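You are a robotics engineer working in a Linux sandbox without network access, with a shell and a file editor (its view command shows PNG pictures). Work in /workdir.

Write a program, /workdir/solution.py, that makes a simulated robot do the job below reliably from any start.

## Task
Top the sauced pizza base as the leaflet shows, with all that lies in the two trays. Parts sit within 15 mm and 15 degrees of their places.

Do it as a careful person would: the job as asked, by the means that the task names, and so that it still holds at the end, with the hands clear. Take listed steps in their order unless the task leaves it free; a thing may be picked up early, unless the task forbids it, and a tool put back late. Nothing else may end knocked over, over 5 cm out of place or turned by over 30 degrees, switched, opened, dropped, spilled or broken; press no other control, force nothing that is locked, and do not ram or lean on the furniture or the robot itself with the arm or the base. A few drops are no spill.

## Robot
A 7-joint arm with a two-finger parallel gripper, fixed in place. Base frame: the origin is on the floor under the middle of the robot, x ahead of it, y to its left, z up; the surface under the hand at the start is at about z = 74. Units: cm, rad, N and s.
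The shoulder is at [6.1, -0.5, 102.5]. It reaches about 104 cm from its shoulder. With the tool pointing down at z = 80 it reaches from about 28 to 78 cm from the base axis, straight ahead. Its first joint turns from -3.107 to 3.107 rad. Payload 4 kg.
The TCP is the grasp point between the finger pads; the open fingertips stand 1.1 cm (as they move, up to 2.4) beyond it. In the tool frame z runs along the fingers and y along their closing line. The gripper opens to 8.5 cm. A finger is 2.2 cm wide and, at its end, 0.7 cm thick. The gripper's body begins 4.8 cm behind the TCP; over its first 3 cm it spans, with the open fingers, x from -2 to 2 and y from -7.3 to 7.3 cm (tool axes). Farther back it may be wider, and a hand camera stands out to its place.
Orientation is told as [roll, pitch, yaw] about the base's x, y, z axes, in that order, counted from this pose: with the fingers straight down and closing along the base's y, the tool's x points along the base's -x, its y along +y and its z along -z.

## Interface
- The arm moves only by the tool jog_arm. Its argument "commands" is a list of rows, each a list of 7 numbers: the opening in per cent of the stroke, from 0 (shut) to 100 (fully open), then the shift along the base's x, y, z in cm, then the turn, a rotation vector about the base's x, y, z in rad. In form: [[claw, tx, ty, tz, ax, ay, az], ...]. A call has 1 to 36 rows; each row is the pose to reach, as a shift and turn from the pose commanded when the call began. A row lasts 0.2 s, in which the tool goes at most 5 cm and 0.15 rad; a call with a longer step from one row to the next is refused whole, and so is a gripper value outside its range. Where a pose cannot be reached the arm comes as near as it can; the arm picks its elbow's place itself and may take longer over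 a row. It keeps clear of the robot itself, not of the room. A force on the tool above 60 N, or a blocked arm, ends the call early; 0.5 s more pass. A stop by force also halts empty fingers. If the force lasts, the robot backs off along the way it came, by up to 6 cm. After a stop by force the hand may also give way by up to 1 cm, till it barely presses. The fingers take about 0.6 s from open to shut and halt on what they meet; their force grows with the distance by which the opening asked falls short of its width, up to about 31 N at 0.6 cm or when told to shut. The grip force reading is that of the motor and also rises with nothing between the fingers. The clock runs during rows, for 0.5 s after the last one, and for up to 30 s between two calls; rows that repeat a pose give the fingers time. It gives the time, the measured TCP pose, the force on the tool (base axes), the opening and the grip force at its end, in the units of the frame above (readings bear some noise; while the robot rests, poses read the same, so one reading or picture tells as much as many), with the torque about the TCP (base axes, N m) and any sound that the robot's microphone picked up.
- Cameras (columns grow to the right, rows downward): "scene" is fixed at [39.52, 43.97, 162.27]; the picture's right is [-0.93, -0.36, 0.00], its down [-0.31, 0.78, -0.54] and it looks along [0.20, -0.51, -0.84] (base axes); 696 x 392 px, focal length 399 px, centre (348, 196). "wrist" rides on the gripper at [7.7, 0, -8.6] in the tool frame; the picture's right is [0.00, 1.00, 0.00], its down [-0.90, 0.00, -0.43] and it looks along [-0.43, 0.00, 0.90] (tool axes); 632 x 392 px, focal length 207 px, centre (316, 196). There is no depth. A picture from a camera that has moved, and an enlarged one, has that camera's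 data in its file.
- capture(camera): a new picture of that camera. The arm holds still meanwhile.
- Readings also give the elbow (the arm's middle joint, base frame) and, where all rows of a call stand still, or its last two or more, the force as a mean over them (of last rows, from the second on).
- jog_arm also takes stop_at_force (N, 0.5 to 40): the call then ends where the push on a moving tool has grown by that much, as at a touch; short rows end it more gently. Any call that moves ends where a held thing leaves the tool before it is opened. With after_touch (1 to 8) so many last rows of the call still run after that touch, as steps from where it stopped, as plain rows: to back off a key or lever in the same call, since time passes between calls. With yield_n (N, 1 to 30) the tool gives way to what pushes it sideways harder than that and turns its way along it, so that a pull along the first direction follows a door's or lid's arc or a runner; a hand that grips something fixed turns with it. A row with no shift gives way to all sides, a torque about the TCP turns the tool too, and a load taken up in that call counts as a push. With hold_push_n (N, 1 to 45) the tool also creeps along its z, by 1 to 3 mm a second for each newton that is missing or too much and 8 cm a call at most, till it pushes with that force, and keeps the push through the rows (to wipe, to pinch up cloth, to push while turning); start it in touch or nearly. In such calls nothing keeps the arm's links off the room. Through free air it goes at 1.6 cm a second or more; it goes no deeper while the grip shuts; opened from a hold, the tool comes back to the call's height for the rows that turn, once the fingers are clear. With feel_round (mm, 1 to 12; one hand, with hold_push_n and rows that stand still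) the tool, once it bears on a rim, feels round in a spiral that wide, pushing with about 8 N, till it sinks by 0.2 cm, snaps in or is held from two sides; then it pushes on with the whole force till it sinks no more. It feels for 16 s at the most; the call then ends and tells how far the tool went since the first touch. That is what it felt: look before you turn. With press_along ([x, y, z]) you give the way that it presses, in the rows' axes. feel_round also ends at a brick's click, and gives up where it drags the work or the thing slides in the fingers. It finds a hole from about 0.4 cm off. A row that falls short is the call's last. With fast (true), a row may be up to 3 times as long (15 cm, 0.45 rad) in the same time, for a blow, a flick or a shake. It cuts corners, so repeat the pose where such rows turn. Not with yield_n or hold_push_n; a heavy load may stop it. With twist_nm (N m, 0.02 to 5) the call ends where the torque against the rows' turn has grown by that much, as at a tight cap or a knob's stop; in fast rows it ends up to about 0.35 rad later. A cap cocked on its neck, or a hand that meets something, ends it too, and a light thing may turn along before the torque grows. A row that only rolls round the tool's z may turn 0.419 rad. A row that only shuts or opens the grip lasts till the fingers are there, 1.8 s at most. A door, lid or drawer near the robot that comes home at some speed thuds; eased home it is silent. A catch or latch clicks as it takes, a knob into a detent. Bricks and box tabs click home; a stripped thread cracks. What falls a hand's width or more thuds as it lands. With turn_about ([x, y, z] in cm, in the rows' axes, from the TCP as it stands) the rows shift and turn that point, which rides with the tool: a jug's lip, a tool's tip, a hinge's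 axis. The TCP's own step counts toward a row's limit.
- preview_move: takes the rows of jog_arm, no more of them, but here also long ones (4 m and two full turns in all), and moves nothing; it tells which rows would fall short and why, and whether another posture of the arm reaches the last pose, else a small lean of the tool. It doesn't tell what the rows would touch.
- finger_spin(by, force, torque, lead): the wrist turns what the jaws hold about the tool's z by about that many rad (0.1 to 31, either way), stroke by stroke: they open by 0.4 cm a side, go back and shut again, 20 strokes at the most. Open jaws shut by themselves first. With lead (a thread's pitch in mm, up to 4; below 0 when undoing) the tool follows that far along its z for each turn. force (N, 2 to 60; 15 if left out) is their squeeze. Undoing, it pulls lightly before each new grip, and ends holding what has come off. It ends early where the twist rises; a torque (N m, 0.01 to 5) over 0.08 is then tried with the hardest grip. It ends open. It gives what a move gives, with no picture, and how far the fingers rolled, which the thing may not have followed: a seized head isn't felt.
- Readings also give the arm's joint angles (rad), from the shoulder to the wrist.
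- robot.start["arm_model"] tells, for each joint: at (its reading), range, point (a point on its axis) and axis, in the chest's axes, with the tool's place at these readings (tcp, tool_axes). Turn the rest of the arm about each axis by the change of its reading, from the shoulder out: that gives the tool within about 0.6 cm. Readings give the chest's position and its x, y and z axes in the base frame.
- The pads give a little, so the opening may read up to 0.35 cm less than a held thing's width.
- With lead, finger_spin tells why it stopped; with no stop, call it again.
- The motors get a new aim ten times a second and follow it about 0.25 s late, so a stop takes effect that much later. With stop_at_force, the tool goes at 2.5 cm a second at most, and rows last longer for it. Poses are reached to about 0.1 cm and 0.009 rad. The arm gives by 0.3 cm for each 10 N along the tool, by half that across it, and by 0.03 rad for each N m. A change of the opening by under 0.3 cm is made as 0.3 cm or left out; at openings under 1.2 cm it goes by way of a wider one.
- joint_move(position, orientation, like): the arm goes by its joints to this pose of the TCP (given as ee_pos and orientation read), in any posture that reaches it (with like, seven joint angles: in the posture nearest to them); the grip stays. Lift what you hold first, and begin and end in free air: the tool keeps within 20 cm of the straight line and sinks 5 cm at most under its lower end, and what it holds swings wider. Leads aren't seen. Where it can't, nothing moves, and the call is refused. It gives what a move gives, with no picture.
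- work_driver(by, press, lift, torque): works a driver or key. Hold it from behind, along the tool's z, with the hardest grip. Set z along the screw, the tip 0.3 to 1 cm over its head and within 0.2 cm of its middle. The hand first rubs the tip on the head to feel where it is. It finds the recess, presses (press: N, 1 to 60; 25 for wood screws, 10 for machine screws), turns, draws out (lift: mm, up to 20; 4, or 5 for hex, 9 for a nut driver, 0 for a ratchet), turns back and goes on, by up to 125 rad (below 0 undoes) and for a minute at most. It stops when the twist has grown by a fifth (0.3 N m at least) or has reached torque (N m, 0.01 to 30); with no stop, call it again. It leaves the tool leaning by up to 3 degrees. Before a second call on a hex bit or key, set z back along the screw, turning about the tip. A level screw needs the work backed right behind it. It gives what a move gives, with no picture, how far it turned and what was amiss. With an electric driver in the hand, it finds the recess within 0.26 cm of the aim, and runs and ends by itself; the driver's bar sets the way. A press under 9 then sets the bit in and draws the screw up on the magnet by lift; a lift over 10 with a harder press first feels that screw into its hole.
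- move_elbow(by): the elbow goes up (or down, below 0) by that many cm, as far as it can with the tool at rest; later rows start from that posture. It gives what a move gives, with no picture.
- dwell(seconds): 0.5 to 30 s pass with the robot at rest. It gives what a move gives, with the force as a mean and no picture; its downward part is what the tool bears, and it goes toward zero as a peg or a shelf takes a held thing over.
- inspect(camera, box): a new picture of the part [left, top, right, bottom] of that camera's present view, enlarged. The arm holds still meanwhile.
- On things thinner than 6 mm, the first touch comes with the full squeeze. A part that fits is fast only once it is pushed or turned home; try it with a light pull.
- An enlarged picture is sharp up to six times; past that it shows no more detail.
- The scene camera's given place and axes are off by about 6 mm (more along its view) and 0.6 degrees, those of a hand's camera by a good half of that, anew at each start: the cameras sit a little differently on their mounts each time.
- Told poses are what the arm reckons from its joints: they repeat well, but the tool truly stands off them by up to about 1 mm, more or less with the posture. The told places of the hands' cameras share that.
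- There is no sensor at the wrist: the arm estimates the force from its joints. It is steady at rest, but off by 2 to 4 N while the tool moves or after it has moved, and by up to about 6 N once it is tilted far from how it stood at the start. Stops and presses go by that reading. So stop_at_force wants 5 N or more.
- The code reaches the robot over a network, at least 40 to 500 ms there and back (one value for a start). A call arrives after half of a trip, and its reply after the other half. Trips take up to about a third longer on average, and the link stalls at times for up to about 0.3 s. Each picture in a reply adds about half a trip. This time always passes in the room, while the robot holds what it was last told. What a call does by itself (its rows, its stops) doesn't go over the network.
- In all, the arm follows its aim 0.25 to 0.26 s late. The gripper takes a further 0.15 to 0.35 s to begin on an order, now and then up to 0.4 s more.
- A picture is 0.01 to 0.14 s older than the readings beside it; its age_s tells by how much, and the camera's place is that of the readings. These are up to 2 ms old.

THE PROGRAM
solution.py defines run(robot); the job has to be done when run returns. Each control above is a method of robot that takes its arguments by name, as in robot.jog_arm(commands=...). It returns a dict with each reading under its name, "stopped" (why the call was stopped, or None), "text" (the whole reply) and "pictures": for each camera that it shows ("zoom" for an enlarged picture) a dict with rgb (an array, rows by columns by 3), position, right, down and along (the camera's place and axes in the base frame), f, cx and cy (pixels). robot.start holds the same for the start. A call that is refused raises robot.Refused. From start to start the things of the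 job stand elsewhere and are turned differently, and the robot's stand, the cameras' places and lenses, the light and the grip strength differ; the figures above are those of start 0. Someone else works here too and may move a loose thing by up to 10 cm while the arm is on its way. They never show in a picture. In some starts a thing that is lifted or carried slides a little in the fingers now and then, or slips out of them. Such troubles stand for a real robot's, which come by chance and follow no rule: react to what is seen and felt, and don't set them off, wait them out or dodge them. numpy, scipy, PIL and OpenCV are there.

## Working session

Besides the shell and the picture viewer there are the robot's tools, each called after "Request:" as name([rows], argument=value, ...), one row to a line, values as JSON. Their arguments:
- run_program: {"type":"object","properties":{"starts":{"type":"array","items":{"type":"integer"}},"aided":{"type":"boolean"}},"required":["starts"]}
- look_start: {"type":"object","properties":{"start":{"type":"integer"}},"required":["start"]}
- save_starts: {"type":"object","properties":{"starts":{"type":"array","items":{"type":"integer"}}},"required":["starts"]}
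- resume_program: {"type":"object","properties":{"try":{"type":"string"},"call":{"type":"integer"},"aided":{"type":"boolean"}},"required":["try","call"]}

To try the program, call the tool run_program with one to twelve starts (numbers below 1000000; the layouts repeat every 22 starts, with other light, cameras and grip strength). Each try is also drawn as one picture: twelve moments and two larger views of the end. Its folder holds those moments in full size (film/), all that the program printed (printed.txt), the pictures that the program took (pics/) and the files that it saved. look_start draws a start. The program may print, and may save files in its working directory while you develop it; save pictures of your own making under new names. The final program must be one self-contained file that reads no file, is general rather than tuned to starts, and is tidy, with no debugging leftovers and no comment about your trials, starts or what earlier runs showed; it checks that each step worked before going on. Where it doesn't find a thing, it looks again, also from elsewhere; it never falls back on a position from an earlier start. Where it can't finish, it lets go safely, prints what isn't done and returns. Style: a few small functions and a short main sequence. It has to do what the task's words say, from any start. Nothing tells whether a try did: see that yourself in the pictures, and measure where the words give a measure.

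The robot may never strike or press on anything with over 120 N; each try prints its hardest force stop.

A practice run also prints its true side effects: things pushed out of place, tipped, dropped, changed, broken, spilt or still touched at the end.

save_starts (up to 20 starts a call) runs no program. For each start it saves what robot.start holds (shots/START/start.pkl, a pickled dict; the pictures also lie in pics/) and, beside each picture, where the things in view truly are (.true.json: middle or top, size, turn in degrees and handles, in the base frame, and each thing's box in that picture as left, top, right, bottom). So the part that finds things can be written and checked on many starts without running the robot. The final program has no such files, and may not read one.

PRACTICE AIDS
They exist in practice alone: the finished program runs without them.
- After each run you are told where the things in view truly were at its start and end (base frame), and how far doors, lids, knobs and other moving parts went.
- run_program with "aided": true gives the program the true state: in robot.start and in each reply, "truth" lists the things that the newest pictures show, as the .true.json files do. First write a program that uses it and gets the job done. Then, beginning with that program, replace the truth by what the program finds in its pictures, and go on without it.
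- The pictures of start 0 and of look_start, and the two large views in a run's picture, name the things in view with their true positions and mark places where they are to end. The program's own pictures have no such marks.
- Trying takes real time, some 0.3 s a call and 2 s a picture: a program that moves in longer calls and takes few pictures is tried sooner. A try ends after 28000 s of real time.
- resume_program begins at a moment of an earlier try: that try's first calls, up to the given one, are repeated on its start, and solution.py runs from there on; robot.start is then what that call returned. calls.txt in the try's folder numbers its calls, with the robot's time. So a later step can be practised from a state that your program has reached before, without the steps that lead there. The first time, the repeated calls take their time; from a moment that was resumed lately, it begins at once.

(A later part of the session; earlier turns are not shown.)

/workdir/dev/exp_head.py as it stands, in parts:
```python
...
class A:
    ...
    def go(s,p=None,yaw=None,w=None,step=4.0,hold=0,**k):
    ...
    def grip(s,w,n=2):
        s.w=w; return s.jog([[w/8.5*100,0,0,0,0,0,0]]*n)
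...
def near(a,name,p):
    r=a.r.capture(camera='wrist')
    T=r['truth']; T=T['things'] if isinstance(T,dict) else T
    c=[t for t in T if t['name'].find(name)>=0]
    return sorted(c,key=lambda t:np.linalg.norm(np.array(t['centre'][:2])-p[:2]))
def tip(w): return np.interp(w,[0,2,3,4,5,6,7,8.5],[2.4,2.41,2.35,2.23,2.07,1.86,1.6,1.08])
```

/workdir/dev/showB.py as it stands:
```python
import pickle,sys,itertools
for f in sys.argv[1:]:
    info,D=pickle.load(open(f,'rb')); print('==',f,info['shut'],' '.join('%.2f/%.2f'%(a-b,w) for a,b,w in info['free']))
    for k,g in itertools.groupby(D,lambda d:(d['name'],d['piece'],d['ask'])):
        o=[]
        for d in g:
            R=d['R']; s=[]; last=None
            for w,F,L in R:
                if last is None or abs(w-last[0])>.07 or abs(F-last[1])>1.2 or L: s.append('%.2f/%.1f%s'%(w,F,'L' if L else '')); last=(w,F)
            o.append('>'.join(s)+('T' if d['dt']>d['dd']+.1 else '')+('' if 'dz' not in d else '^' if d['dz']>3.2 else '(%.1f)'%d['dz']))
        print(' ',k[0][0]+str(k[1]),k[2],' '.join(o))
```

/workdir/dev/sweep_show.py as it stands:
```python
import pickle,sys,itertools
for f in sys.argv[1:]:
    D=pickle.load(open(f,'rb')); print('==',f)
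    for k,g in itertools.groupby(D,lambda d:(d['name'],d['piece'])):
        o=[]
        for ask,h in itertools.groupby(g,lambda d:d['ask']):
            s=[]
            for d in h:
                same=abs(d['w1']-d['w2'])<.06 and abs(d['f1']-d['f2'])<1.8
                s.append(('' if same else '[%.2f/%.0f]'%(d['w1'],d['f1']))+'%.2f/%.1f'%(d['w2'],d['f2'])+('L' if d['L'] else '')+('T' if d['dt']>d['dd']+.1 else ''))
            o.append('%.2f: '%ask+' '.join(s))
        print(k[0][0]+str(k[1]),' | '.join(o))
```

```bash
cd /workdir && python dev/showB.py runs/027_start*/stat.pkl | cut -c1-260
```

```text
== runs/027_start30/stat.pkl [22.7, 22.9] -0.40/3.47 -0.20/3.47 -0.40/3.47 -0.50/3.47 0.10/3.47 -0.60/3.47
  m0 3.0 3.28/7.1 3.33/6.3
  m1 3.45 3.47/0.1^ 3.47/0.1^ 3.52/0.3^ 3.47/0.1(0.0)
  m2 3.0 3.33/5.9 3.33/7.7T
  m3 3.5 3.55/0.9^ 3.52/0.0(0.0) 3.52/0.0(0.0) 3.52/0.1(0.0)
  m4 3.45 3.47/0.6^ 3.47/0.9^ 3.52/0.9^ 3.47/1.0^
  s0 2.45 2.80/7.0 2.80/7.9
  s1 2.87 2.91/0.2^ 2.91/1.3^ 2.96/1.0^
  o0 2.02 2.08/1.2^ 2.08/0.5^ 2.03/1.2^ 2.08/1.2^
  o0 1.7 1.92/6.7 1.92/5.9
== runs/027_start46/stat.pkl [28.4, 28.3] -0.50/3.44 -0.40/3.44 -0.50/3.44 -0.40/3.44 -0.40/3.44 -0.30/3.44
  m0 3.0 3.04/0.9LT 3.07/1.0
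  m1 3.45 3.53/1.3^ 3.53/0.3^ 3.53/0.2^ 3.47/0.8^
  m2 3.0 3.29/11.6 3.25/9.6
  m3 3.5 3.53/1.7^ 3.53/0.1^ 3.53/0.1^ 3.56/0.8^
  m4 3.45 3.44/0.8^ 3.53/1.2^ 3.53/1.1^ 3.47/1.3^
  s0 2.45 2.73/11.7 2.76/9.7T
  s1 2.87 2.91/1.7^ 2.91/0.9^ 2.94/1.2^
  o0 2.02 2.08/1.0^ 2.08/0.2^ 2.05/1.2^ 2.08/1.5^
  o0 1.7 1.89/9.2>1.83/7.8 1.83/7.6
== runs/027_start50/stat.pkl [32.7, 32.6] -0.50/3.44 -0.40/3.44 -0.40/3.44 -0.30/3.44 -0.30/3.44 -0.30/3.44
  m0 3.0 3.28/11.1T 3.28/14.0
  m1 3.45 3.51/1.1^ 3.49/0.8^ 3.49/0.9^ 3.49/0.5^
  m2 3.0 3.32/14.3T 3.28/13.6
  m3 3.5 3.51/0.7T^ 3.51/0.8^ 3.51/0.1(0.0) 3.51/0.0^
  m4 3.45 3.44/0.5^ 3.49/0.8^ 3.51/0.4^ 3.51/0.4^
  s0 2.45 2.72/12.1 2.72/10.9T
  s1 2.87 2.95/0.2^ 2.93/0.9^ 2.95/2.0^
  o0 2.02 2.04/1.2^ 2.09/0.5^ 2.09/0.3^ 2.04/1.3^
  o0 1.7 1.88/8.0T 1.83/15.2>1.83/5.3
== runs/027_start51/stat.pkl [34.7, 34.5] -0.60/3.43 -0.50/3.43 -0.50/3.43 -0.50/3.43 -0.30/3.43 -0.50/3.43
  m0 3.0 3.32/11.1 3.27/11.7
  m1 3.45 3.48/1.6^ 3.48/0.7^ 3.48/0.0(0.0) 3.51/0.8^
  m2 3.0 3.32/11.7T 3.32/11.7
  m3 3.5 3.56/1.0^ 3.56/0.5^ 3.51/0.0(0.0) 3.51/0.0(0.0)
  m4 3.45 3.43/1.0^ 3.48/1.5^ 3.51/1.0^ 3.51/0.4^
  s0 2.45 2.75/10.6 2.75/11.0T
  s1 2.87 2.92/0.6^ 2.97/1.4^ 2.97/0.9^
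  o0 2.02 2.08/1.1^ 2.08/1.1^ 2.05/1.7^ 2.05/0.3^
  o0 1.7 1.89/8.6 1.89/5.6
== runs/027_start52/stat.pkl [22.5, 23.2] -0.50/3.45 -0.60/3.45 -0.40/3.45 -0.50/3.45 -0.30/3.45 -0.50/3.45
  m0 3.0 3.27/8.6T 3.33/9.1
  m1 3.45 3.48/0.4^ 3.48/1.0^ 3.48/0.0(0.0) 3.48/0.5^
  m2 3.0 3.33/9.7 3.33/9.1
  m3 3.5 3.51/0.3(0.0) 3.51/0.5^ 3.51/0.0(0.0) 3.51/0.3(0.0)
  m4 3.45 3.48/1.1^ 3.48/0.7^ 3.51/0.7^ 3.48/1.3^
  s0 2.45 2.79/9.8 2.79/9.4T
  s1 2.87 2.91/0.7^ 2.97/0.7^ 2.97/1.8^
  o0 2.02 2.04/0.5^ 2.07/1.1^ 2.04/0.5>2.04/1.8^ 2.07/0.9^
  o0 1.7 1.92/7.7 1.92/6.2
== runs/027_start68/stat.pkl [29.5, 29.4] -0.50/3.45 -0.50/3.45 -0.30/3.45 -0.50/3.45 -0.30/3.45 -0.50/3.45
  m0 3.0 3.33/6.8 3.33/9.4
  m1 3.45 3.48/1.4^ 3.48/0.1(0.0) 3.48/0.8^ 3.48/0.1(0.0)
  m2 3.0 3.27/8.1 3.33/8.4
  m3 3.5 3.57/0.2(0.0) 3.57/0.1(0.0) 3.57/0.2(0.0) 3.57/0.1(0.0)
  m4 3.45 3.51/1.6^ 3.51/0.3^ 3.51/1.2^ 3.48/1.2^
  s0 2.45 2.76/7.4 2.76/7.0
  s1 2.87 2.91/1.0^ 2.91/1.0^ 2.97/0.6^
  o0 2.02 2.07/0.3^ 2.07/0.4^ 2.04/1.0^ 2.07/1.3^
  o0 1.7 1.83/6.2T 1.89/4.8
== runs/027_start7/stat.pkl [33.6, 34.0] -0.50/3.44 -0.30/3.44 -0.30/3.44 -0.30/3.44 -0.50/3.44 -0.40/3.44
  m0 3.0 2.88/1.7LT 3.05/0.0
  m1 3.45 3.47/0.8^ 3.47/0.9^ 3.47/0.4^ 3.53/0.4^
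  m2 3.0 3.05/0.0LT
  m3 3.5 3.56/0.1(0.0) 3.56/0.7^ 3.56/0.0(0.0) 3.56/0.1(0.0)
  m4 3.45 3.47/0.9^ 3.47/0.3^ 3.47/0.0(0.0) 3.53/0.2^
  s0 2.45 2.72/7.6>2.69/10.7T 2.69/12.6>2.69/10.8T
  s1 2.87 2.97/1.7^ 2.91/0.3^ 2.97/0.9^
  o0 2.02 2.07/0.9^ 2.07/0.4>2.07/1.6^ 2.04/2.2^ 2.04/0.9^
  o0 1.7 1.37/29.3>1.68/0.1
== runs/027_start72/stat.pkl [25.4, 25.5] -0.40/3.48 -0.30/3.48 -0.40/3.48 -0.30/3.48 -0.40/3.48 -0.30/3.48
  m0 3.0 3.33/7.8 3.33/7.0
  m1 3.45 3.51/0.6^ 3.51/0.7^ 3.51/0.4(0.0) 3.51/2.1^
  m2 3.0 3.33/7.9 3.33/6.7
  m3 3.5 3.57/0.7^ 3.57/0.2(0.0) 3.57/0.0(0.0) 3.57/0.1(0.0)
  m4 3.45 3.48/0.2^ 3.48/0.1^ 3.51/0.1^ 3.51/0.9^
  s0 2.45 2.76/7.8 2.76/6.9
  s1 2.87 2.91/0.2^ 2.97/0.3^ 2.97/0.3^
  o0 2.02 2.07/0.7^ 2.04/2.0^ 2.07/1.1^ 2.07/1.3^
  o0 1.7 1.92/6.4 1.95/6.0
== runs/027_start73/stat.pkl [24.6, 25.0] -0.40/3.46 -0.50/3.46 -0.30/3.46 -0.40/3.46 -0.40/3.46 -0.30/3.46
  m0 3.0 3.26/9.5 3.33/11.0
  m1 3.45 3.49/0.8^ 3.52/0.2^ 3.52/0.7^ 3.52/0.0(0.0)
  m2 3.0 3.33/10.7 3.26/10.4
  m3 3.5 3.52/0.7^ 3.55/0.7^ 3.52/0.0(0.0) 3.52/0.0(0.0)
  m4 3.45 3.49/0.7^ 3.49/1.0^ 3.52/0.8^ 3.49/1.1^
  s0 2.45 2.75/8.2 2.75/8.1
  s1 2.87 2.91/1.1^ 2.91/0.2^ 2.94/0.6^
  o0 2.02 2.08/1.3T^ 2.08/0.3^ 2.05/1.8>2.05/0.4^ 2.08/1.5^
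  o0 1.7 1.89/5.4 1.89/5.9
== runs/027_start74/stat.pkl [22.0, 25.2] -0.50/3.44 -0.30/3.44 -0.50/3.44 -0.40/3.44 -0.40/3.44 -0.40/3.44
  m0 3.0 3.28/9.5 3.33/10.5T
  m1 3.45 3.47/0.9^ 3.53/0.8^ 3.53/0.6^ 3.47/0.8^
  m2 3.0 3.36/8.3 3.33/7.7
  m3 3.5 3.56/0.4^ 3.56/0.2^ 3.56/0.1(0.0) 3.56/0.1(0.0)
  m4 3.45 3.47/0.5^ 3.53/1.3^ 3.53/0.7^ 3.53/2.0^
  s0 2.45 2.80/8.7 2.77/10.0
  s1 2.87 2.91/1.2^ 2.91/0.7^ 3.00/0.7^
  o0 2.02 2.07/0.7^ 2.04/1.7^ 2.07/0.9^ 2.07/0.2^
  o0 1.7 1.93/8.4 1.93/8.1
== runs/027_start90/stat.pkl [26.2, 26.7] -0.40/3.45 -0.50/3.45 -0.40/3.45 -0.40/3.45 -0.40/3.45 -0.40/3.45
  m0 3.0 3.31/8.2 3.31/9.2T
  m1 3.45 3.47/0.6^ 3.52/0.6^ 3.47/0.0(0.0) 3.52/0.5^
  m2 3.0 3.31/7.6 3.31/8.5
  m3 3.5 3.56/0.2^ 3.56/0.7^ 3.47/0.1^ 3.52/0.8^
  m4 3.45 3.47/0.0(0.0) 3.52/0.8^ 3.47/1.4^ 3.47/0.2^
  s0 2.45 2.81/8.8 2.81/8.9
  s1 2.87 2.92/0.6^ 2.97/0.3^ 2.97/0.4^
  o0 2.02 2.07/0.9^ 2.05/1.5^ 2.07/1.3^ 2.07/0.6^
  o0 1.7 1.91/6.7 1.91/6.2
== runs/027_start94/stat.pkl [28.8, 28.4] -0.40/3.43 -0.60/3.43 -0.30/3.43 -0.30/3.43 -0.40/3.43 -0.40/3.43
  m0 3.0 3.28/12.8 3.32/12.1
  m1 3.45 3.48/1.4^ 3.48/1.0^ 3.48/0.0(0.0) 3.52/0.3(0.0)
  m2 3.0 3.28/9.4T 3.28/8.5T
  m3 3.5 3.52/0.4^ 3.52/0.0(0.0)
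  m4 3.45 3.48/1.5^ 3.48/0.8^ 3.48/0.1^ 3.52/0.1^
  s0 2.45 2.75/9.5 2.75/12.6
  s1 2.87 2.93/1.6^ 2.93/0.5^ 2.93/0.2^
  o0 2.02 2.09/0.9^ 2.09/0.8^ 2.05/1.8^ 2.09/1.1^
  o0 1.7 1.91/9.8 1.91/8.7
```

```bash
cd /workdir
python dev/sweep_show.py runs/023_start24/stat.pkl | cut -c1-330; grep -A2 "tom" runs/013_start5/trace.txt | head -40 | cut -c1-200; python - <<'E'
import json,glob
f=glob.glob('/workdir/shots/7/**/*wrist*.true.json',recursive=True)[0]
T=json.load(open(f)); T=T['things'] if isinstance(T,dict) else T
for t in T:
    if 'saus' in t['name'] or 'olive' in t['name'] or 'tom' in t['name']: print(t)
E
```

```text
== runs/023_start24/stat.pkl
m0 3.55: 3.53/0.0 3.56/0.3 3.53/0.0 | 3.50: 3.53/0.0 3.53/0.2 3.56/0.3 | 3.45: 3.53/1.3 3.53/0.3 3.47/1.4 | 3.40: 3.47/2.1 3.44/1.5 3.47/0.7 | 3.35: 3.44/1.1 3.44/1.9 3.44/3.5 | 3.30: 3.44/2.9 3.40/2.2 3.40/2.0 | 3.25: [4.25/0]3.31/1.1LT 3.31/0.5 3.31/1.7 | 3.20: [3.31/0]3.20/0.4LT
m1 3.55: 3.60/0.0 3.60/0.1 3.60/0.1 | 3.50: 3.53/0.9 3.53/0.0 3.53/0.1 | 3.45: 3.47/1.3 3.53/0.4 3.53/0.4 | 3.40: 3.44/0.3LT 3.44/0.6 3.44/0.5 | 3.35: 3.40/0.4 3.44/0.3 3.37/1.2 | 3.30: 3.37/2.0 3.37/0.5 3.37/0.7 | 3.25: 3.31/2.3 3.31/2.2 [3.28/9]3.31/1.5 | 3.20: 3.28/1.0 3.24/1.5 3.28/1.4LT | 3.15: 3.28/1.8 3.20/1.6 [3.11/22]3.
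m2 3.55: 3.56/0.8 3.53/0.0 3.53/0.0 | 3.50: 3.56/0.1 3.56/0.0 3.56/0.0 | 3.45: 3.47/0.3 3.47/0.7 [3.73/0]3.44/0.7LT | 3.40: 3.44/0.0 3.44/0.1 3.44/0.0 | 3.35: 3.37/0.3 3.40/0.3 3.40/0.6 | 3.30: 3.37/0.0 3.37/0.8 3.40/1.0 | 3.25: [3.28/18]3.31/0.6 3.28/0.0
m3 3.00: 3.28/10.2 [3.24/7]3.24/8.9T 3.24/6.7 3.24/7.8T 3.24/5.1 3.28/7.6T 3.24/5.8 3.24/7.6 [3.20/7]3.24/5.3 3.28/7.7 | 2.90: 3.20/9.8 3.24/8.0T 3.17/8.6T 3.20/8.1T 3.20/8.0T 3.20/7.6T 3.20/9.8T 3.17/7.7T
m4 3.05: 3.37/7.9 3.31/7.5T 3.31/8.1 3.28/7.6T 3.28/7.7 3.31/7.8 3.31/7.5T 3.37/7.9 3.31/7.0T [3.31/11]3.37/7.9 | 2.95: 3.28/11.3T 3.28/10.1 3.28/9.6T 3.31/10.1T 3.28/10.4T 3.31/10.6T 3.28/10.2T 3.31/9.8T
s0 3.05: 3.04/0.1 3.04/0.0 3.04/0.1 | 3.00: 3.04/0.0 3.01/0.0 3.01/0.0 | 2.95: 2.95/0.7 2.95/0.1 2.95/0.0 | 2.90: 2.92/1.2 2.95/0.1 2.95/0.4 | 2.85: 2.92/1.6 [3.20/0]2.92/1.6LT 2.95/0.8 | 2.80: [3.17/2]2.92/1.7LT 2.92/2.0 [3.04/2]2.92/2.1LT | 2.75: [2.75/20]2.88/2.1 [2.84/12]2.88/5.8 [2.68/19]2.75/21.3 | 2.70: 2.88/2.7 2.88/3.3L
s1 3.05: 3.11/0.0 3.11/0.1 3.11/0.1 | 3.00: 3.01/0.1 3.01/0.1 3.01/0.0 | 2.95: 3.01/0.1 3.01/0.0 3.01/0.1 | 2.90: 2.92/0.3 2.95/0.2 2.95/0.0 | 2.85: 2.92/1.3 [3.20/0]2.95/0.8LT 2.92/1.6 | 2.80: 2.88/2.3 2.88/2.1 [2.75/20]2.88/1.4 | 2.75: 2.88/1.7 2.84/1.7 2.88/2.7 | 2.70: [2.65/18]2.72/0.1
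o0 2.10: 2.16/0.0 2.12/0.0 2.12/0.0 | 2.05: 2.09/0.7T 2.09/0.2 2.09/0.1 | 2.00: 2.03/0.8 2.09/0.6 2.03/1.7 | 1.95: 2.03/1.7 2.03/2.1 2.00/2.4 | 1.90: [1.76/19]1.84/0.0 1.96/0.0 1.96/0.0 | 1.85: 1.84/0.0 1.84/0.1 1.84/0.1 | 1.80: 1.84/0.0 1.84/0.1 1.84/0.1
approach#20 tom [58.   33.15 76.87] -> [58.02 33.19 75.87] yaw 213 lean 0 true [-0.02  0.01 -0.07] tilt 0
   stop#21 stopped in row 22: the force on the tool changed by as much as [57.97, 33.11, 77.62] w 6.32 0.4 F [-1.5, 1.8, 3.1]
feel_tray#21 z 75.87
approach#29 tom [58.03 33.11 76.87] -> [58.01 33.19 75.87] yaw 213 lean 0 true [-0.01  0.01 -0.07] tilt 0
   grip#33 4.76/1.3 > 4.76/1.6
holds#35 4.76 1.0 true [-0.01  0.01 -0.07] tilt 0
--
is_seated#42 True tom base [58.14 10.96] true [-0.24  0.14 -0.07] tilt 0 t=93
approach#47 tom [66.38 33.04 76.87] -> [66.41 33.21 75.87] yaw 219 lean 0 true [-0.01 -0.01 -0.07] tilt 0
   grip#51 4.49/23.0 > 4.79/1.0
   stop#52 stopped in row 1: the held thing left the tool; the commanded  [66.41, 33.17, 78.33] w 4.79 1.2 F [-1.1, 2.0, -1.1]
--
is_seated#62 True tom base [58.15 10.98] true [ 0.05  0.02 -0.07] tilt 0 t=124
approach#67 tom [49.64 33.11 76.87] -> [49.61 33.18 75.87] yaw 218 lean 0 true [-0.01  0.02 -0.07] tilt 0
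   grip#71 4.76/1.9 > 4.76/1.1
holds#73 4.76 1.2 true [-0.01  0.02 -0.17] tilt 0
--
is_seated#80 True tom base [58.14 10.97] true [ 0.06  0.12 -0.07] tilt 0 t=154
approach#85 tom [58.02 41.69 76.87] -> [57.99 41.81 75.87] yaw 259 lean 0 true [ 0.01 -0.01 -0.07] tilt 0
   grip#89 4.56/25.3 > 4.76/1.1
   stop#90 stopped in row 1: the held thing left the tool; the commanded  [57.98, 41.8, 78.33] w 4.76 1.0 F [-0.9, 0.9, 0.6]
--
is_seated#100 True tom base [58.21 10.98] true [-0.01  0.02 -0.07] tilt 0 t=189
approach#105 tom [49.66 41.66 76.87] -> [49.58 41.79 75.87] yaw 234 lean 0 true [ 0.02  0.01 -0.07] tilt 0
   stop#108 stopped in row 1: the held thing left the tool; the commanded  [49.58, 41.8, 78.09] w 4.76 1.2 F [-0.2, 0.0, 0.9]
   grip#109 4.76/1.2 > 4.73/1.0
--
is_seated#118 True tom base [58.21 10.98] true [-0.01  0.02 -0.07] tilt 0 t=222
approach#123 moz [58.05 -9.13 77.07] -> [58.04 -9.06 75.87] yaw 231 lean 0 true [-0.04 -0.04 -0.07] tilt 0
   grip#127 3.32/7.2 > 3.32/8.1
{'name': 'thick tomato slice', 'centre': [49.6, 23.2, 76.3], 'size': [5.1, 5.1, 1.0], 'yaw': -90.0, 'tilt': 0, 'foot_top_z': [75.8, 76.8], 'box': [299, 176, 322, 198]}
{'name': 'thick tomato slice', 'centre': [49.6, 31.8, 76.3], 'size': [5.1, 5.1, 1.0], 'yaw': -67.0, 'tilt': 0, 'foot_top_z': [75.8, 76.8], 'box': [338, 176, 360, 198]}
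{'name': 'thick tomato slice', 'centre': [58.0, 23.2, 76.3], 'size': [5.1, 5.1, 1.0], 'yaw': -44.0, 'tilt': 0, 'foot_top_z': [75.8, 76.8], 'box': [300, 209, 321, 229]}
{'name': 'thick tomato slice', 'centre': [58.0, 31.8, 76.3], 'size': [5.1, 5.1, 1.0], 'yaw': -21.0, 'tilt': 0, 'foot_top_z': [75.8, 76.8], 'box': [336, 209, 357, 229]}
{'name': 'thick tomato slice', 'centre': [66.4, 23.2, 76.3], 'size': [5.1, 5.1, 1.0], 'yaw': 2.0, 'tilt': 0, 'foot_top_z': [75.8, 76.8], 'box': [301, 238, 321, 256]}
{'name': 'sausage ball', 'centre': [58.0, -31.9, 77.1], 'size': [2.9, 3.1, 2.6], 'yaw': -90.0, 'tilt': 0, 'foot_top_z': [75.8, 78.4], 'box': [68, 214, 88, 227]}
{'name': 'sausage ball', 'centre': [66.0, -19.1, 77.1], 'size': [2.9, 3.1, 2.6], 'yaw': -20.0, 'tilt': 0, 'foot_top_z': [75.8, 78.4], 'box': [136, 241, 152, 254]}
{'name': 'sausage ball', 'centre': [66.0, -25.5, 77.1], 'size': [2.9, 3.1, 2.6], 'yaw': 50.0, 'tilt': 0, 'foot_top_z': [75.8, 78.4], 'box': [111, 241, 127, 254]}
{'name': 'sausage ball', 'centre': [66.0, -31.9, 77.1], 'size': [2.9, 3.1, 2.6], 'yaw': 120.0, 'tilt': 0, 'foot_top_z': [75.8, 78.4], 'box': [85, 241, 103, 254]}
{'name': 'olive half', 'centre': [66.4, 31.8, 76.4], 'size': [2.1, 2.1, 1.2], 'yaw': -90.0, 'tilt': 0, 'foot_top_z': [75.8, 77.0], 'box': [340, 242, 349, 252]}
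```

```bash
cd /workdir && python - <<'E'
import pickle,glob,numpy as np
rows=[]
for f in glob.glob('runs/027_*/stat.pkl'):
    info,D=pickle.load(open(f,'rb'))
    for d in D:
        if 'dz' in d: rows.append((d['name'],d['dz']>3.2,[r[1] for r in d['R']]))
fail=[r[2] for r in rows if not r[1]]
print('fail',np.round(sorted(np.mean(f[:2]) for f in fail),2))
print('fail later',np.round(np.percentile(np.array(fail)[:,2:5],[50,90,99,100]),2))
ok=np.array([r[2] for r in rows if r[1]])
print('ok',np.round(np.percentile(ok[:,:2].mean(1),[5,10,25,50,75,100]),2))
s=ok[ok[:,:2].mean(1)>=0.4]; print(len(s),'later min',np.round(np.percentile(s[:,2:5],[0,1,5,25,50]),2), 'diff sd',np.std(s[:,0]-s[:,1]))
print(s[np.argsort(s[:,2:5].min(1))[:12]])
E
cat > dev/expC.py <<'E'
def rd(l): return (l['gripper_width'],l['grasp_force'],bool(l['stopped']))
def settle(a,name,c,d):
    for k in range(3):
        a.go([c[0],c[1],84],np.pi,w=d+1.2); a.go([c[0],c[1],c[2]+4],np.pi)
        c0=c; c=np.array(near(a,name,c)[0]['centre'])
        if np.linalg.norm(c-c0)<.3: return c
    return None
def run(robot):
    a=A(robot); D=[]; rng=np.random.default_rng(1)
    for name,d,up,w0,step,np_,reps in PLAN:
      a.last=robot.joint_move(position=[52,5,112],orientation=[0,0,3.14159],like=[0,.5,0,1.5,0,1.2,0])
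      M=[t for t in near(a,name,np.array([6,0])) if np.hypot(t['centre'][0]-6,t['centre'][1])<70.5]
      for pi,t in enumerate(M[:np_]):
        c=settle(a,name,np.array(t['centre']),d)
        if c is None: a.go([*a.p[:2],84],np.pi); continue
        for rep in range(reps):
            z=75.8+up+tip(w0)
            a.go([c[0]+rng.uniform(-.15,.15),c[1]+rng.uniform(-.15,.15),z+rng.uniform(-.05,.1)],np.pi+rng.uniform(-.4,.4),w=d+1.2,hold=1)
            S=[]
            for k in range(25):
                w=w0-step*k
                l=a.grip(w,1); r=robot.dwell(seconds=0.5); S.append((w,rd(l),rd(r)))
                if (l['grasp_force']+r['grasp_force'])/2>=.45: break
                a.grip(w+.5,1)
            e=dict(name=name,piece=pi,S=S,R=[])
            p=a.p
            e['R'].append(rd(a.go(p+[0,0,3.6],step=.8)))
            e['R'].append(rd(a.go(p+[-6,0,3.6],np.pi+.5,step=2.5)))
            e['R'].append(rd(a.go(p+[0,0,3.6],np.pi,step=2.5)))
            tt=near(a,name,c)[0]; e['dz']=round(tt['centre'][2]-c[2],2); e['tilt']=tt['tilt']
            a.go(p+[0,0,.1],step=.8)
            c2=np.array(tt['centre']); D.append(e); a.grip(d+1.2,1)
            if np.linalg.norm(c2[:2]-c[:2])>.6: break
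            c[:2]=c2[:2]
        a.go([*a.p[:2],84],np.pi)
    pickle.dump(D,open('stat.pkl','wb'))
PLAN=[('toma',5.1,.3,5.1,.02,3,4),('mozz',3.6,.3,3.53,.015,4,4),('saus',3.05,.7,2.97,.015,3,4),('oli',2.1,.3,2.08,.015,1,6)]
E
cat dev/exp_head.py dev/expC.py > solution.py
cat > dev/showC.py <<'E'
import pickle,sys,itertools
for f in sys.argv[1:]:
    D=pickle.load(open(f,'rb')); print('==',f)
    for k,g in itertools.groupby(D,lambda d:d['name']):
        o=[]; pc=0
        for d in g:
            S=d['S']; w,l,r=S[-1]
            ev=any(s[1][2] or s[1][1]>3.5 or abs(s[1][0]-s[2][0])>.12 for s in S)
            o.append(('| ' if d['piece']!=pc else '')+'%.2f/%.1f'%(w,(l[1]+r[1])/2)+('EV' if ev else '')+('' if min(x[1] for x in d['R'])>.25 else 'lo')+('L' if any(x[2] for x in d['R']) else '')+('' if abs(d['dz']-3.6)<.3 else '(%.1f)'%d['dz'])+('t%d'%d['tilt'] if d['tilt']>3 else '')); pc=d['piece']
        print(' ',k[0],' '.join(o))
E
```

```text
fail [0.   0.   0.   0.   0.   0.   0.   0.05 0.05 0.05 0.05 0.05 0.05 0.05
 0.05 0.05 0.05 0.05 0.05 0.1  0.1  0.1  0.1  0.1  0.1  0.1  0.1  0.1
 0.1  0.15 0.15 0.2  0.2  0.2  0.25 0.3 ]
fail later [0.05 0.1  0.2  0.2 ]
ok [0.25 0.35 0.5  0.8  1.09 2.15]
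164 later min [0.  0.  0.2 0.6 0.8] diff sd 0.4413332748483846
[[0.7 0.5 0.5 0.  0.5 0.4]
 [0.3 0.7 0.1 0.  0.8 0.6]
 [0.3 0.6 0.8 0.  0.8 0.9]
 [0.4 1.2 0.3 0.4 0.  0.6]
 [0.4 0.5 0.4 0.  0.9 0.5]
 [0.8 0.5 0.9 0.7 0.  0.7]
 [0.7 0.8 0.5 0.4 0.1 0.4]
 [1.  0.9 0.2 0.9 0.1 1.1]
 [0.3 0.5 0.3 0.6 0.1 0.4]
 [0.2 0.6 0.4 0.1 0.6 0.5]
 [1.3 0.8 0.1 0.4 0.8 0.3]
 [0.3 0.6 0.7 0.1 0.7 0.9]]
```

Request:
run_program(starts=[7,24,46,51,8], aided=true)

```text
start 7: the program ran to its end; ended at 1281 s after 1150 calls; force stops 0; side effects: none; picture: runs/028_start7/film.png
truly, at the start (base frame, cm): thick tomato slice middle [49.6, 23.2, 76.3], turned -90.0 degrees; thick tomato slice middle [49.6, 31.8, 76.3], turned -67.0 degrees; thick tomato slice middle [58.0, 23.2, 76.3], turned -44.0 degrees; thick tomato slice middle [58.0, 31.8, 76.3], turned -21.0 degrees; thick tomato slice middle [66.4, 23.2, 76.3], turned 2.0 degrees; mozzarella slice middle [50.0, -19.1, 76.4], turned -90.0 degrees; mozzarella slice middle [50.0, -25.5, 76.4], turned -90.0 degrees; mozzarella slice middle [50.0, -31.9, 76.4], turned -90.0 degrees; mozzarella slice middle [58.0, -19.1, 76.4], turned -90.0 degrees; mozzarella slice middle [58.0, -25.5, 76.4], turned -90.0 degrees; sausage ball middle [58.0, -31.9, 77.1], turned -90.0 degrees; sausage ball middle [66.0, -19.1, 77.1], turned -20.0 degrees; sausage ball middle [66.0, -25.5, 77.1], turned 50.0 degrees; sausage ball middle [66.0, -31.9, 77.1], turned 120.0 degrees; olive half middle [66.4, 31.8, 76.4], turned -90.0 degrees; topping tray middle [58.0, 27.5, 76.0], turned -90.0 degrees
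truly, at the end (base frame, cm): thick tomato slice middle [49.4, 23.2, 76.3], turned -106.0 degrees; thick tomato slice middle [49.7, 31.8, 76.3], turned -49.0 degrees; thick tomato slice middle [58.0, 23.4, 76.3], turned -44.0 degrees; thick tomato slice middle [58.0, 31.8, 76.3], turned -21.0 degrees; thick tomato slice middle [66.4, 23.2, 76.3], turned 2.0 degrees; mozzarella slice middle [50.1, -18.9, 76.4], turned -92.0 degrees; mozzarella slice middle [49.9, -25.4, 76.4], turned -94.0 degrees; mozzarella slice middle [49.9, -32.5, 76.4], turned -44.0 degrees; mozzarella slice middle [57.9, -19.4, 76.4], turned -73.0 degrees; mozzarella slice middle [58.0, -25.5, 76.4], turned -90.0 degrees; sausage ball middle [57.9, -31.8, 77.1], turned -54.0 degrees; sausage ball middle [66.0, -19.1, 77.1], turned -18.0 degrees; sausage ball middle [66.0, -25.7, 77.1], turned 17.0 degrees; sausage ball middle [66.0, -31.9, 77.1], turned 120.0 degrees; olive half middle [66.8, 32.1, 76.4], turned -120.0 degrees; topping tray middle [58.0, 27.5, 76.0], turned -90.0 degrees

start 24: the program ran to its end; ended at 1200 s after 1000 calls; force stops 0; side effects: none; picture: runs/028_start24/film.png
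truly, at the start (base frame, cm): thick tomato slice middle [49.6, 18.2, 76.3], turned -90.0 degrees; thick tomato slice middle [49.6, 26.8, 76.3], turned -67.0 degrees; thick tomato slice middle [58.0, 18.2, 76.3], turned -44.0 degrees; thick tomato slice middle [58.0, 26.8, 76.3], turned -21.0 degrees; thick tomato slice middle [66.4, 18.2, 76.3], turned 2.0 degrees; mozzarella slice middle [50.0, -24.1, 76.4], turned -90.0 degrees; mozzarella slice middle [50.0, -30.5, 76.4], turned -90.0 degrees; mozzarella slice middle [50.0, -36.9, 76.4], turned -90.0 degrees; mozzarella slice middle [58.0, -24.1, 76.4], turned -90.0 degrees; mozzarella slice middle [58.0, -30.5, 76.4], turned -90.0 degrees; sausage ball middle [58.0, -36.9, 77.1], turned -90.0 degrees; sausage ball middle [66.0, -24.1, 77.1], turned -20.0 degrees; sausage ball middle [66.0, -30.5, 77.1], turned 50.0 degrees; sausage ball middle [66.0, -36.9, 77.1], turned 120.0 degrees; olive half middle [66.4, 26.8, 76.4], turned -90.0 degrees; sauced pizza base middle [58.0, -4.0, 76.5], turned -90.0 degrees
truly, at the end (base frame, cm): thick tomato slice middle [49.4, 18.3, 76.3], turned -106.0 degrees; thick tomato slice middle [49.6, 27.2, 76.3], turned -52.0 degrees; thick tomato slice middle [57.9, 18.5, 76.3], turned -44.0 degrees; thick tomato slice middle [58.0, 26.6, 76.3], turned -21.0 degrees; thick tomato slice middle [66.4, 18.0, 76.3], turned 2.0 degrees; mozzarella slice middle [50.0, -23.7, 76.4], turned -92.0 degrees; mozzarella slice middle [58.1, -24.4, 76.4], turned -45.0 degrees; mozzarella slice middle [58.0, -30.5, 76.4], turned -90.0 degrees; sausage ball middle [66.0, -23.8, 77.1], turned -18.0 degrees; sausage ball middle [65.9, -30.4, 77.1], turned 18.0 degrees; olive half middle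 [66.4, 27.3, 76.4], turned -121.0 degrees; topping tray middle [58.0, 22.3, 76.0], turned -90.0 degrees; sauced pizza base middle [58.0, -4.0, 76.5], turned -90.0 degrees; small pizza screen middle [58.0, -4.0, 75.6], turned -90.0 degrees; topping board middle [58.0, -4.0, 74.7], turned -90.0 degrees; pizza leaflet middle [86.4, -13.1, 87.3], turned -86.0 degrees

start 46: the program ran to its end; ended at 1628 s after 1075 calls; force stops 0; side effects: none; picture: runs/028_start46/film.png
truly, at the start (base frame, cm): thick tomato slice middle [49.6, 18.2, 76.3], turned -90.0 degrees; thick tomato slice middle [49.6, 26.8, 76.3], turned -67.0 degrees; thick tomato slice middle [58.0, 18.2, 76.3], turned -44.0 degrees; thick tomato slice middle [58.0, 26.8, 76.3], turned -21.0 degrees; thick tomato slice middle [66.4, 18.2, 76.3], turned 2.0 degrees; mozzarella slice middle [50.0, -24.1, 76.4], turned -90.0 degrees; mozzarella slice middle [50.0, -30.5, 76.4], turned -90.0 degrees; mozzarella slice middle [50.0, -36.9, 76.4], turned -90.0 degrees; mozzarella slice middle [58.0, -24.1, 76.4], turned -90.0 degrees; mozzarella slice middle [58.0, -30.5, 76.4], turned -90.0 degrees; sausage ball middle [58.0, -36.9, 77.1], turned -90.0 degrees; sausage ball middle [66.0, -24.1, 77.1], turned -20.0 degrees; sausage ball middle [66.0, -30.5, 77.1], turned 50.0 degrees; sausage ball middle [66.0, -36.9, 77.1], turned 120.0 degrees; olive half middle [66.4, 26.8, 76.4], turned -90.0 degrees; sauced pizza base middle [58.0, -4.0, 76.5], turned -90.0 degrees
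truly, at the end (base frame, cm): thick tomato slice middle [49.7, 18.1, 76.3], turned -105.0 degrees; thick tomato slice middle [49.4, 26.9, 76.3], turned -51.0 degrees; thick tomato slice middle [57.9, 18.4, 76.3], turned -45.0 degrees; thick tomato slice middle [58.0, 26.8, 76.3], turned -21.0 degrees; thick tomato slice middle [66.4, 18.2, 76.3], turned 2.0 degrees; sausage ball middle [66.0, -23.8, 77.1], turned -19.0 degrees; sausage ball middle [66.0, -30.6, 77.1], turned 18.0 degrees; olive half middle [66.6, 26.8, 76.4], turned -122.0 degrees; topping tray middle [58.0, 22.5, 76.0], turned -90.0 degrees; sauced pizza base middle [58.0, -4.0, 76.5], turned -90.0 degrees; small pizza screen middle [58.0, -4.0, 75.6], turned -90.0 degrees; topping board middle [58.0, -4.0, 74.7], turned -90.0 degrees; pizza leaflet middle [86.4, -13.1, 87.3], turned -86.0 degrees

start 51: the program ran to its end; ended at 1112 s after 1000 calls; force stops 0; side effects: none; picture: runs/028_start51/film.png
truly, at the start (base frame, cm): thick tomato slice middle [49.6, 23.2, 76.3], turned -90.0 degrees; thick tomato slice middle [49.6, 31.8, 76.3], turned -67.0 degrees; thick tomato slice middle [58.0, 23.2, 76.3], turned -44.0 degrees; thick tomato slice middle [58.0, 31.8, 76.3], turned -21.0 degrees; thick tomato slice middle [66.4, 23.2, 76.3], turned 2.0 degrees; mozzarella slice middle [50.0, -19.1, 76.4], turned -90.0 degrees; mozzarella slice middle [50.0, -25.5, 76.4], turned -90.0 degrees; mozzarella slice middle [50.0, -31.9, 76.4], turned -90.0 degrees; mozzarella slice middle [58.0, -19.1, 76.4], turned -90.0 degrees; mozzarella slice middle [58.0, -25.5, 76.4], turned -90.0 degrees; sausage ball middle [58.0, -31.9, 77.1], turned -90.0 degrees;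 sausage ball middle [66.0, -19.1, 77.1], turned -20.0 degrees; sausage ball middle [66.0, -25.5, 77.1], turned 50.0 degrees; sausage ball middle [66.0, -31.9, 77.1], turned 120.0 degrees; olive half middle [66.4, 31.8, 76.4], turned -90.0 degrees; topping tray middle [58.0, 27.5, 76.0], turned -90.0 degrees
truly, at the end (base frame, cm): thick tomato slice middle [49.5, 23.4, 76.3], turned -106.0 degrees; thick tomato slice middle [49.8, 32.0, 76.3], turned -50.0 degrees; thick tomato slice middle [58.1, 23.5, 76.3], turned -43.0 degrees; thick tomato slice middle [58.0, 31.8, 76.3], turned -21.0 degrees; thick tomato slice middle [66.4, 23.2, 76.3], turned 2.0 degrees; mozzarella slice middle [50.0, -18.8, 76.4], turned -92.0 degrees; mozzarella slice middle [49.7, -25.4, 76.4], turned -93.0 degrees; mozzarella slice middle [49.7, -32.3, 76.4], turned -45.0 degrees; mozzarella slice middle [58.1, -19.0, 76.4], turned -74.0 degrees; mozzarella slice middle [59.6, -25.7, 76.4], turned -73.0 degrees; sausage ball middle [58.1, -31.5, 77.1], turned -54.0 degrees; sausage ball middle [66.3, -19.0, 77.1], turned -15.0 degrees; sausage ball middle [60.4, -25.0, 78.3], turned 50.0 degrees; sausage ball middle [66.0, -31.9, 77.1], turned 120.0 degrees; olive half middle [66.6, 32.1, 76.4], turned -114.0 degrees; topping tray middle [58.0, 27.5, 76.0], turned -90.0 degrees

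start 8: the program ran to its end; ended at 1209 s after 1063 calls; force stops 0; side effects: none; picture: runs/028_start8/film.png
truly, at the start (base frame, cm): thick tomato slice middle [49.6, 23.2, 76.3], turned -90.0 degrees; thick tomato slice middle [49.6, 31.8, 76.3], turned -67.0 degrees; thick tomato slice middle [58.0, 23.2, 76.3], turned -44.0 degrees; thick tomato slice middle [58.0, 31.8, 76.3], turned -21.0 degrees; thick tomato slice middle [66.4, 23.2, 76.3], turned 2.0 degrees; mozzarella slice middle [50.0, -19.1, 76.4], turned -90.0 degrees; mozzarella slice middle [50.0, -25.5, 76.4], turned -90.0 degrees; mozzarella slice middle [50.0, -31.9, 76.4], turned -90.0 degrees; mozzarella slice middle [58.0, -19.1, 76.4], turned -90.0 degrees; mozzarella slice middle [58.0, -25.5, 76.4], turned -90.0 degrees; sausage ball middle [58.0, -31.9, 77.1], turned -90.0 degrees; sausage ball middle [66.0, -19.1, 77.1], turned -20.0 degrees; sausage ball middle [66.0, -25.5, 77.1], turned 50.0 degrees; sausage ball middle [66.0, -31.9, 77.1], turned 120.0 degrees; olive half middle [66.4, 31.8, 76.4], turned -90.0 degrees; sauced pizza base middle [58.0, 1.0, 76.5], turned -90.0 degrees
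truly, at the end (base frame, cm): thick tomato slice middle [49.5, 23.1, 76.3], turned -85.0 degrees; thick tomato slice middle [49.7, 32.0, 76.3], turned -49.0 degrees; thick tomato slice middle [58.1, 23.4, 76.3], turned -63.0 degrees; thick tomato slice middle [58.0, 31.8, 76.3], turned -21.0 degrees; thick tomato slice middle [66.4, 23.2, 76.3], turned 2.0 degrees; mozzarella slice middle [50.2, -18.8, 76.4], turned -91.0 degrees; mozzarella slice middle [49.9, -25.3, 76.4], turned -94.0 degrees; mozzarella slice middle [49.9, -32.2, 76.4], turned -44.0 degrees; mozzarella slice middle [57.9, -19.3, 76.4], turned -72.0 degrees; mozzarella slice middle [58.0, -25.5, 76.4], turned -90.0 degrees; sausage ball middle [58.1, -31.8, 77.1], turned -52.0 degrees; sausage ball middle [65.8, -19.1, 77.1], turned -17.0 degrees; sausage ball middle [65.8, -25.2, 77.1], turned 18.0 degrees; sausage ball middle [66.0, -31.9, 77.1], turned 120.0 degrees; olive half middle [66.5, 31.9, 76.4], turned -121.0 degrees; topping tray middle [58.0, 27.5, 76.0], turned -90.0 degrees
```

```bash
cd /workdir && python dev/showC.py runs/028_start*/stat.pkl
```

```text
== runs/028_start24/stat.pkl
  t 5.06/0.8lo 4.98/0.5 5.00/0.7lo 5.04/0.8 | 5.06/0.6 5.00/0.7 5.04/0.7 4.92/1.1 | 4.96/1.3 4.94/1.4 5.00/0.8 4.94/1.4
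  m 3.50/0.7 3.53/0.8 3.39/1.2 3.45/0.9 | 3.48/0.8 3.53/0.9 3.45/0.7lo 3.50/0.8 | 3.42/0.8 3.47/0.5lo 3.48/1.1 3.42/1.1 | 3.47/1.1 3.45/0.8 3.48/0.9lo 3.51/0.6lo
  s 2.97/0.8 2.97/1.1 2.96/1.3 2.93/1.1 | 2.97/0.8 2.97/1.1 2.97/0.6lo 2.88/0.8 | 2.97/0.6 2.97/1.4 2.97/0.8 2.90/1.1
  o 2.05/0.9lo 1.99/1.2 1.93/0.8 1.89/2.0 1.99/0.9 2.04/1.2
== runs/028_start46/stat.pkl
  t 5.04/0.6 4.94/0.6lo 5.00/0.7 5.00/0.6 | 5.02/0.9 4.96/1.4 5.00/1.0 5.00/0.7 | 4.92/0.8 4.94/0.8 4.98/0.9 5.00/0.9
  m 3.44/1.1 3.47/1.2 3.41/0.5 3.53/0.8lo | 3.45/1.1 3.48/1.0 3.42/1.4 3.47/0.6lo | 3.48/1.2 3.41/1.2 3.45/1.2 3.47/0.6lo | 3.47/0.9 3.41/1.1 3.45/1.2 3.48/1.1
  s 2.97/1.2 2.97/0.9 2.97/1.1 2.93/1.6 | 2.96/0.8 2.97/1.1 2.97/0.5 2.88/0.9 | 2.97/1.0 2.97/0.5lo 2.97/1.4 2.91/0.6
  o 2.04/1.1 1.98/1.1 1.92/1.1 1.95/0.8 1.98/1.1 2.00/1.2
== runs/028_start51/stat.pkl
  t 5.02/0.6lo 4.98/0.8 5.00/0.6 4.96/0.5lo | 4.96/0.6 4.96/1.0 5.00/0.9lo 5.00/0.6lo | 4.92/1.4 4.94/1.1 4.98/1.1 4.94/0.9
  m 3.47/0.7 3.42/1.9 3.47/1.0 3.48/1.2 | 3.51/0.8 3.45/1.0 3.42/1.6 3.47/0.6 | 3.48/0.6 3.41/1.2 3.42/1.1 3.47/1.0 | 3.48/1.0 3.50/0.6lo 3.42/1.4 3.47/1.4
  s 2.97/1.1 2.97/0.9 2.97/1.6 2.91/1.4 | 2.94/1.1 2.97/2.1 2.97/1.0 2.94/0.6 | 2.97/0.7lo 2.97/2.5(4.7) 2.97/6.1EVloL(1.2)
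  o 2.04/2.0 1.98/1.2 2.08/0.5 2.02/1.4 2.05/0.9 1.98/0.9
== runs/028_start7/stat.pkl
  t 5.04/0.7 4.96/0.6lo 4.96/0.5lo 4.96/0.9 | 5.00/0.5 4.94/1.4 4.96/1.1 5.00/1.2 | 4.92/1.2 4.94/1.1 4.98/0.9 4.92/1.0
  m 3.45/1.0 3.47/0.8 3.41/0.6 3.42/1.3 | 3.45/0.8 3.48/0.5 3.50/0.6 3.42/1.3 | 3.45/1.2 3.38/1.1 3.41/1.0 3.42/1.3 | 3.45/0.9 3.47/0.5lo 3.48/0.6 3.45/1.0
  s 2.97/1.5 2.97/1.0 2.97/0.6 2.88/1.0 | 2.93/1.1 2.97/0.9lo 2.97/1.8 2.91/1.0 | 2.97/1.1 2.97/0.6 2.97/1.8 2.91/0.7
  o 2.04/1.3 1.96/1.0 1.89/1.6 1.93/1.1 2.06/0.7lo 1.98/1.5
== runs/028_start8/stat.pkl
  t 5.02/0.5lo(0.0) 4.96/1.3 5.00/0.8 5.00/0.9 | 5.02/0.7 4.94/1.5 4.98/1.6 5.00/1.1 | 4.94/1.3 4.96/0.8lo(0.0) 4.96/0.6lo 4.92/1.1
  m 3.45/1.4 3.48/0.9 3.41/0.9 3.53/0.8lo | 3.45/1.0 3.42/1.4 3.47/1.0 3.48/0.8lo | 3.42/1.6 3.45/1.2 3.47/1.2 3.42/1.6 | 3.47/1.0 3.41/1.1 3.45/1.2 3.48/0.6lo
  s 2.97/0.8 2.97/0.9 2.97/1.6 2.91/1.2 | 2.94/0.9 2.97/1.4 2.97/1.1 2.94/1.0 | 2.97/0.8lo 2.97/1.6 2.97/0.9 2.87/1.1
  o 2.00/1.1 2.05/0.6 1.98/0.9 1.89/2.0 2.04/1.1 2.06/0.5lo
```

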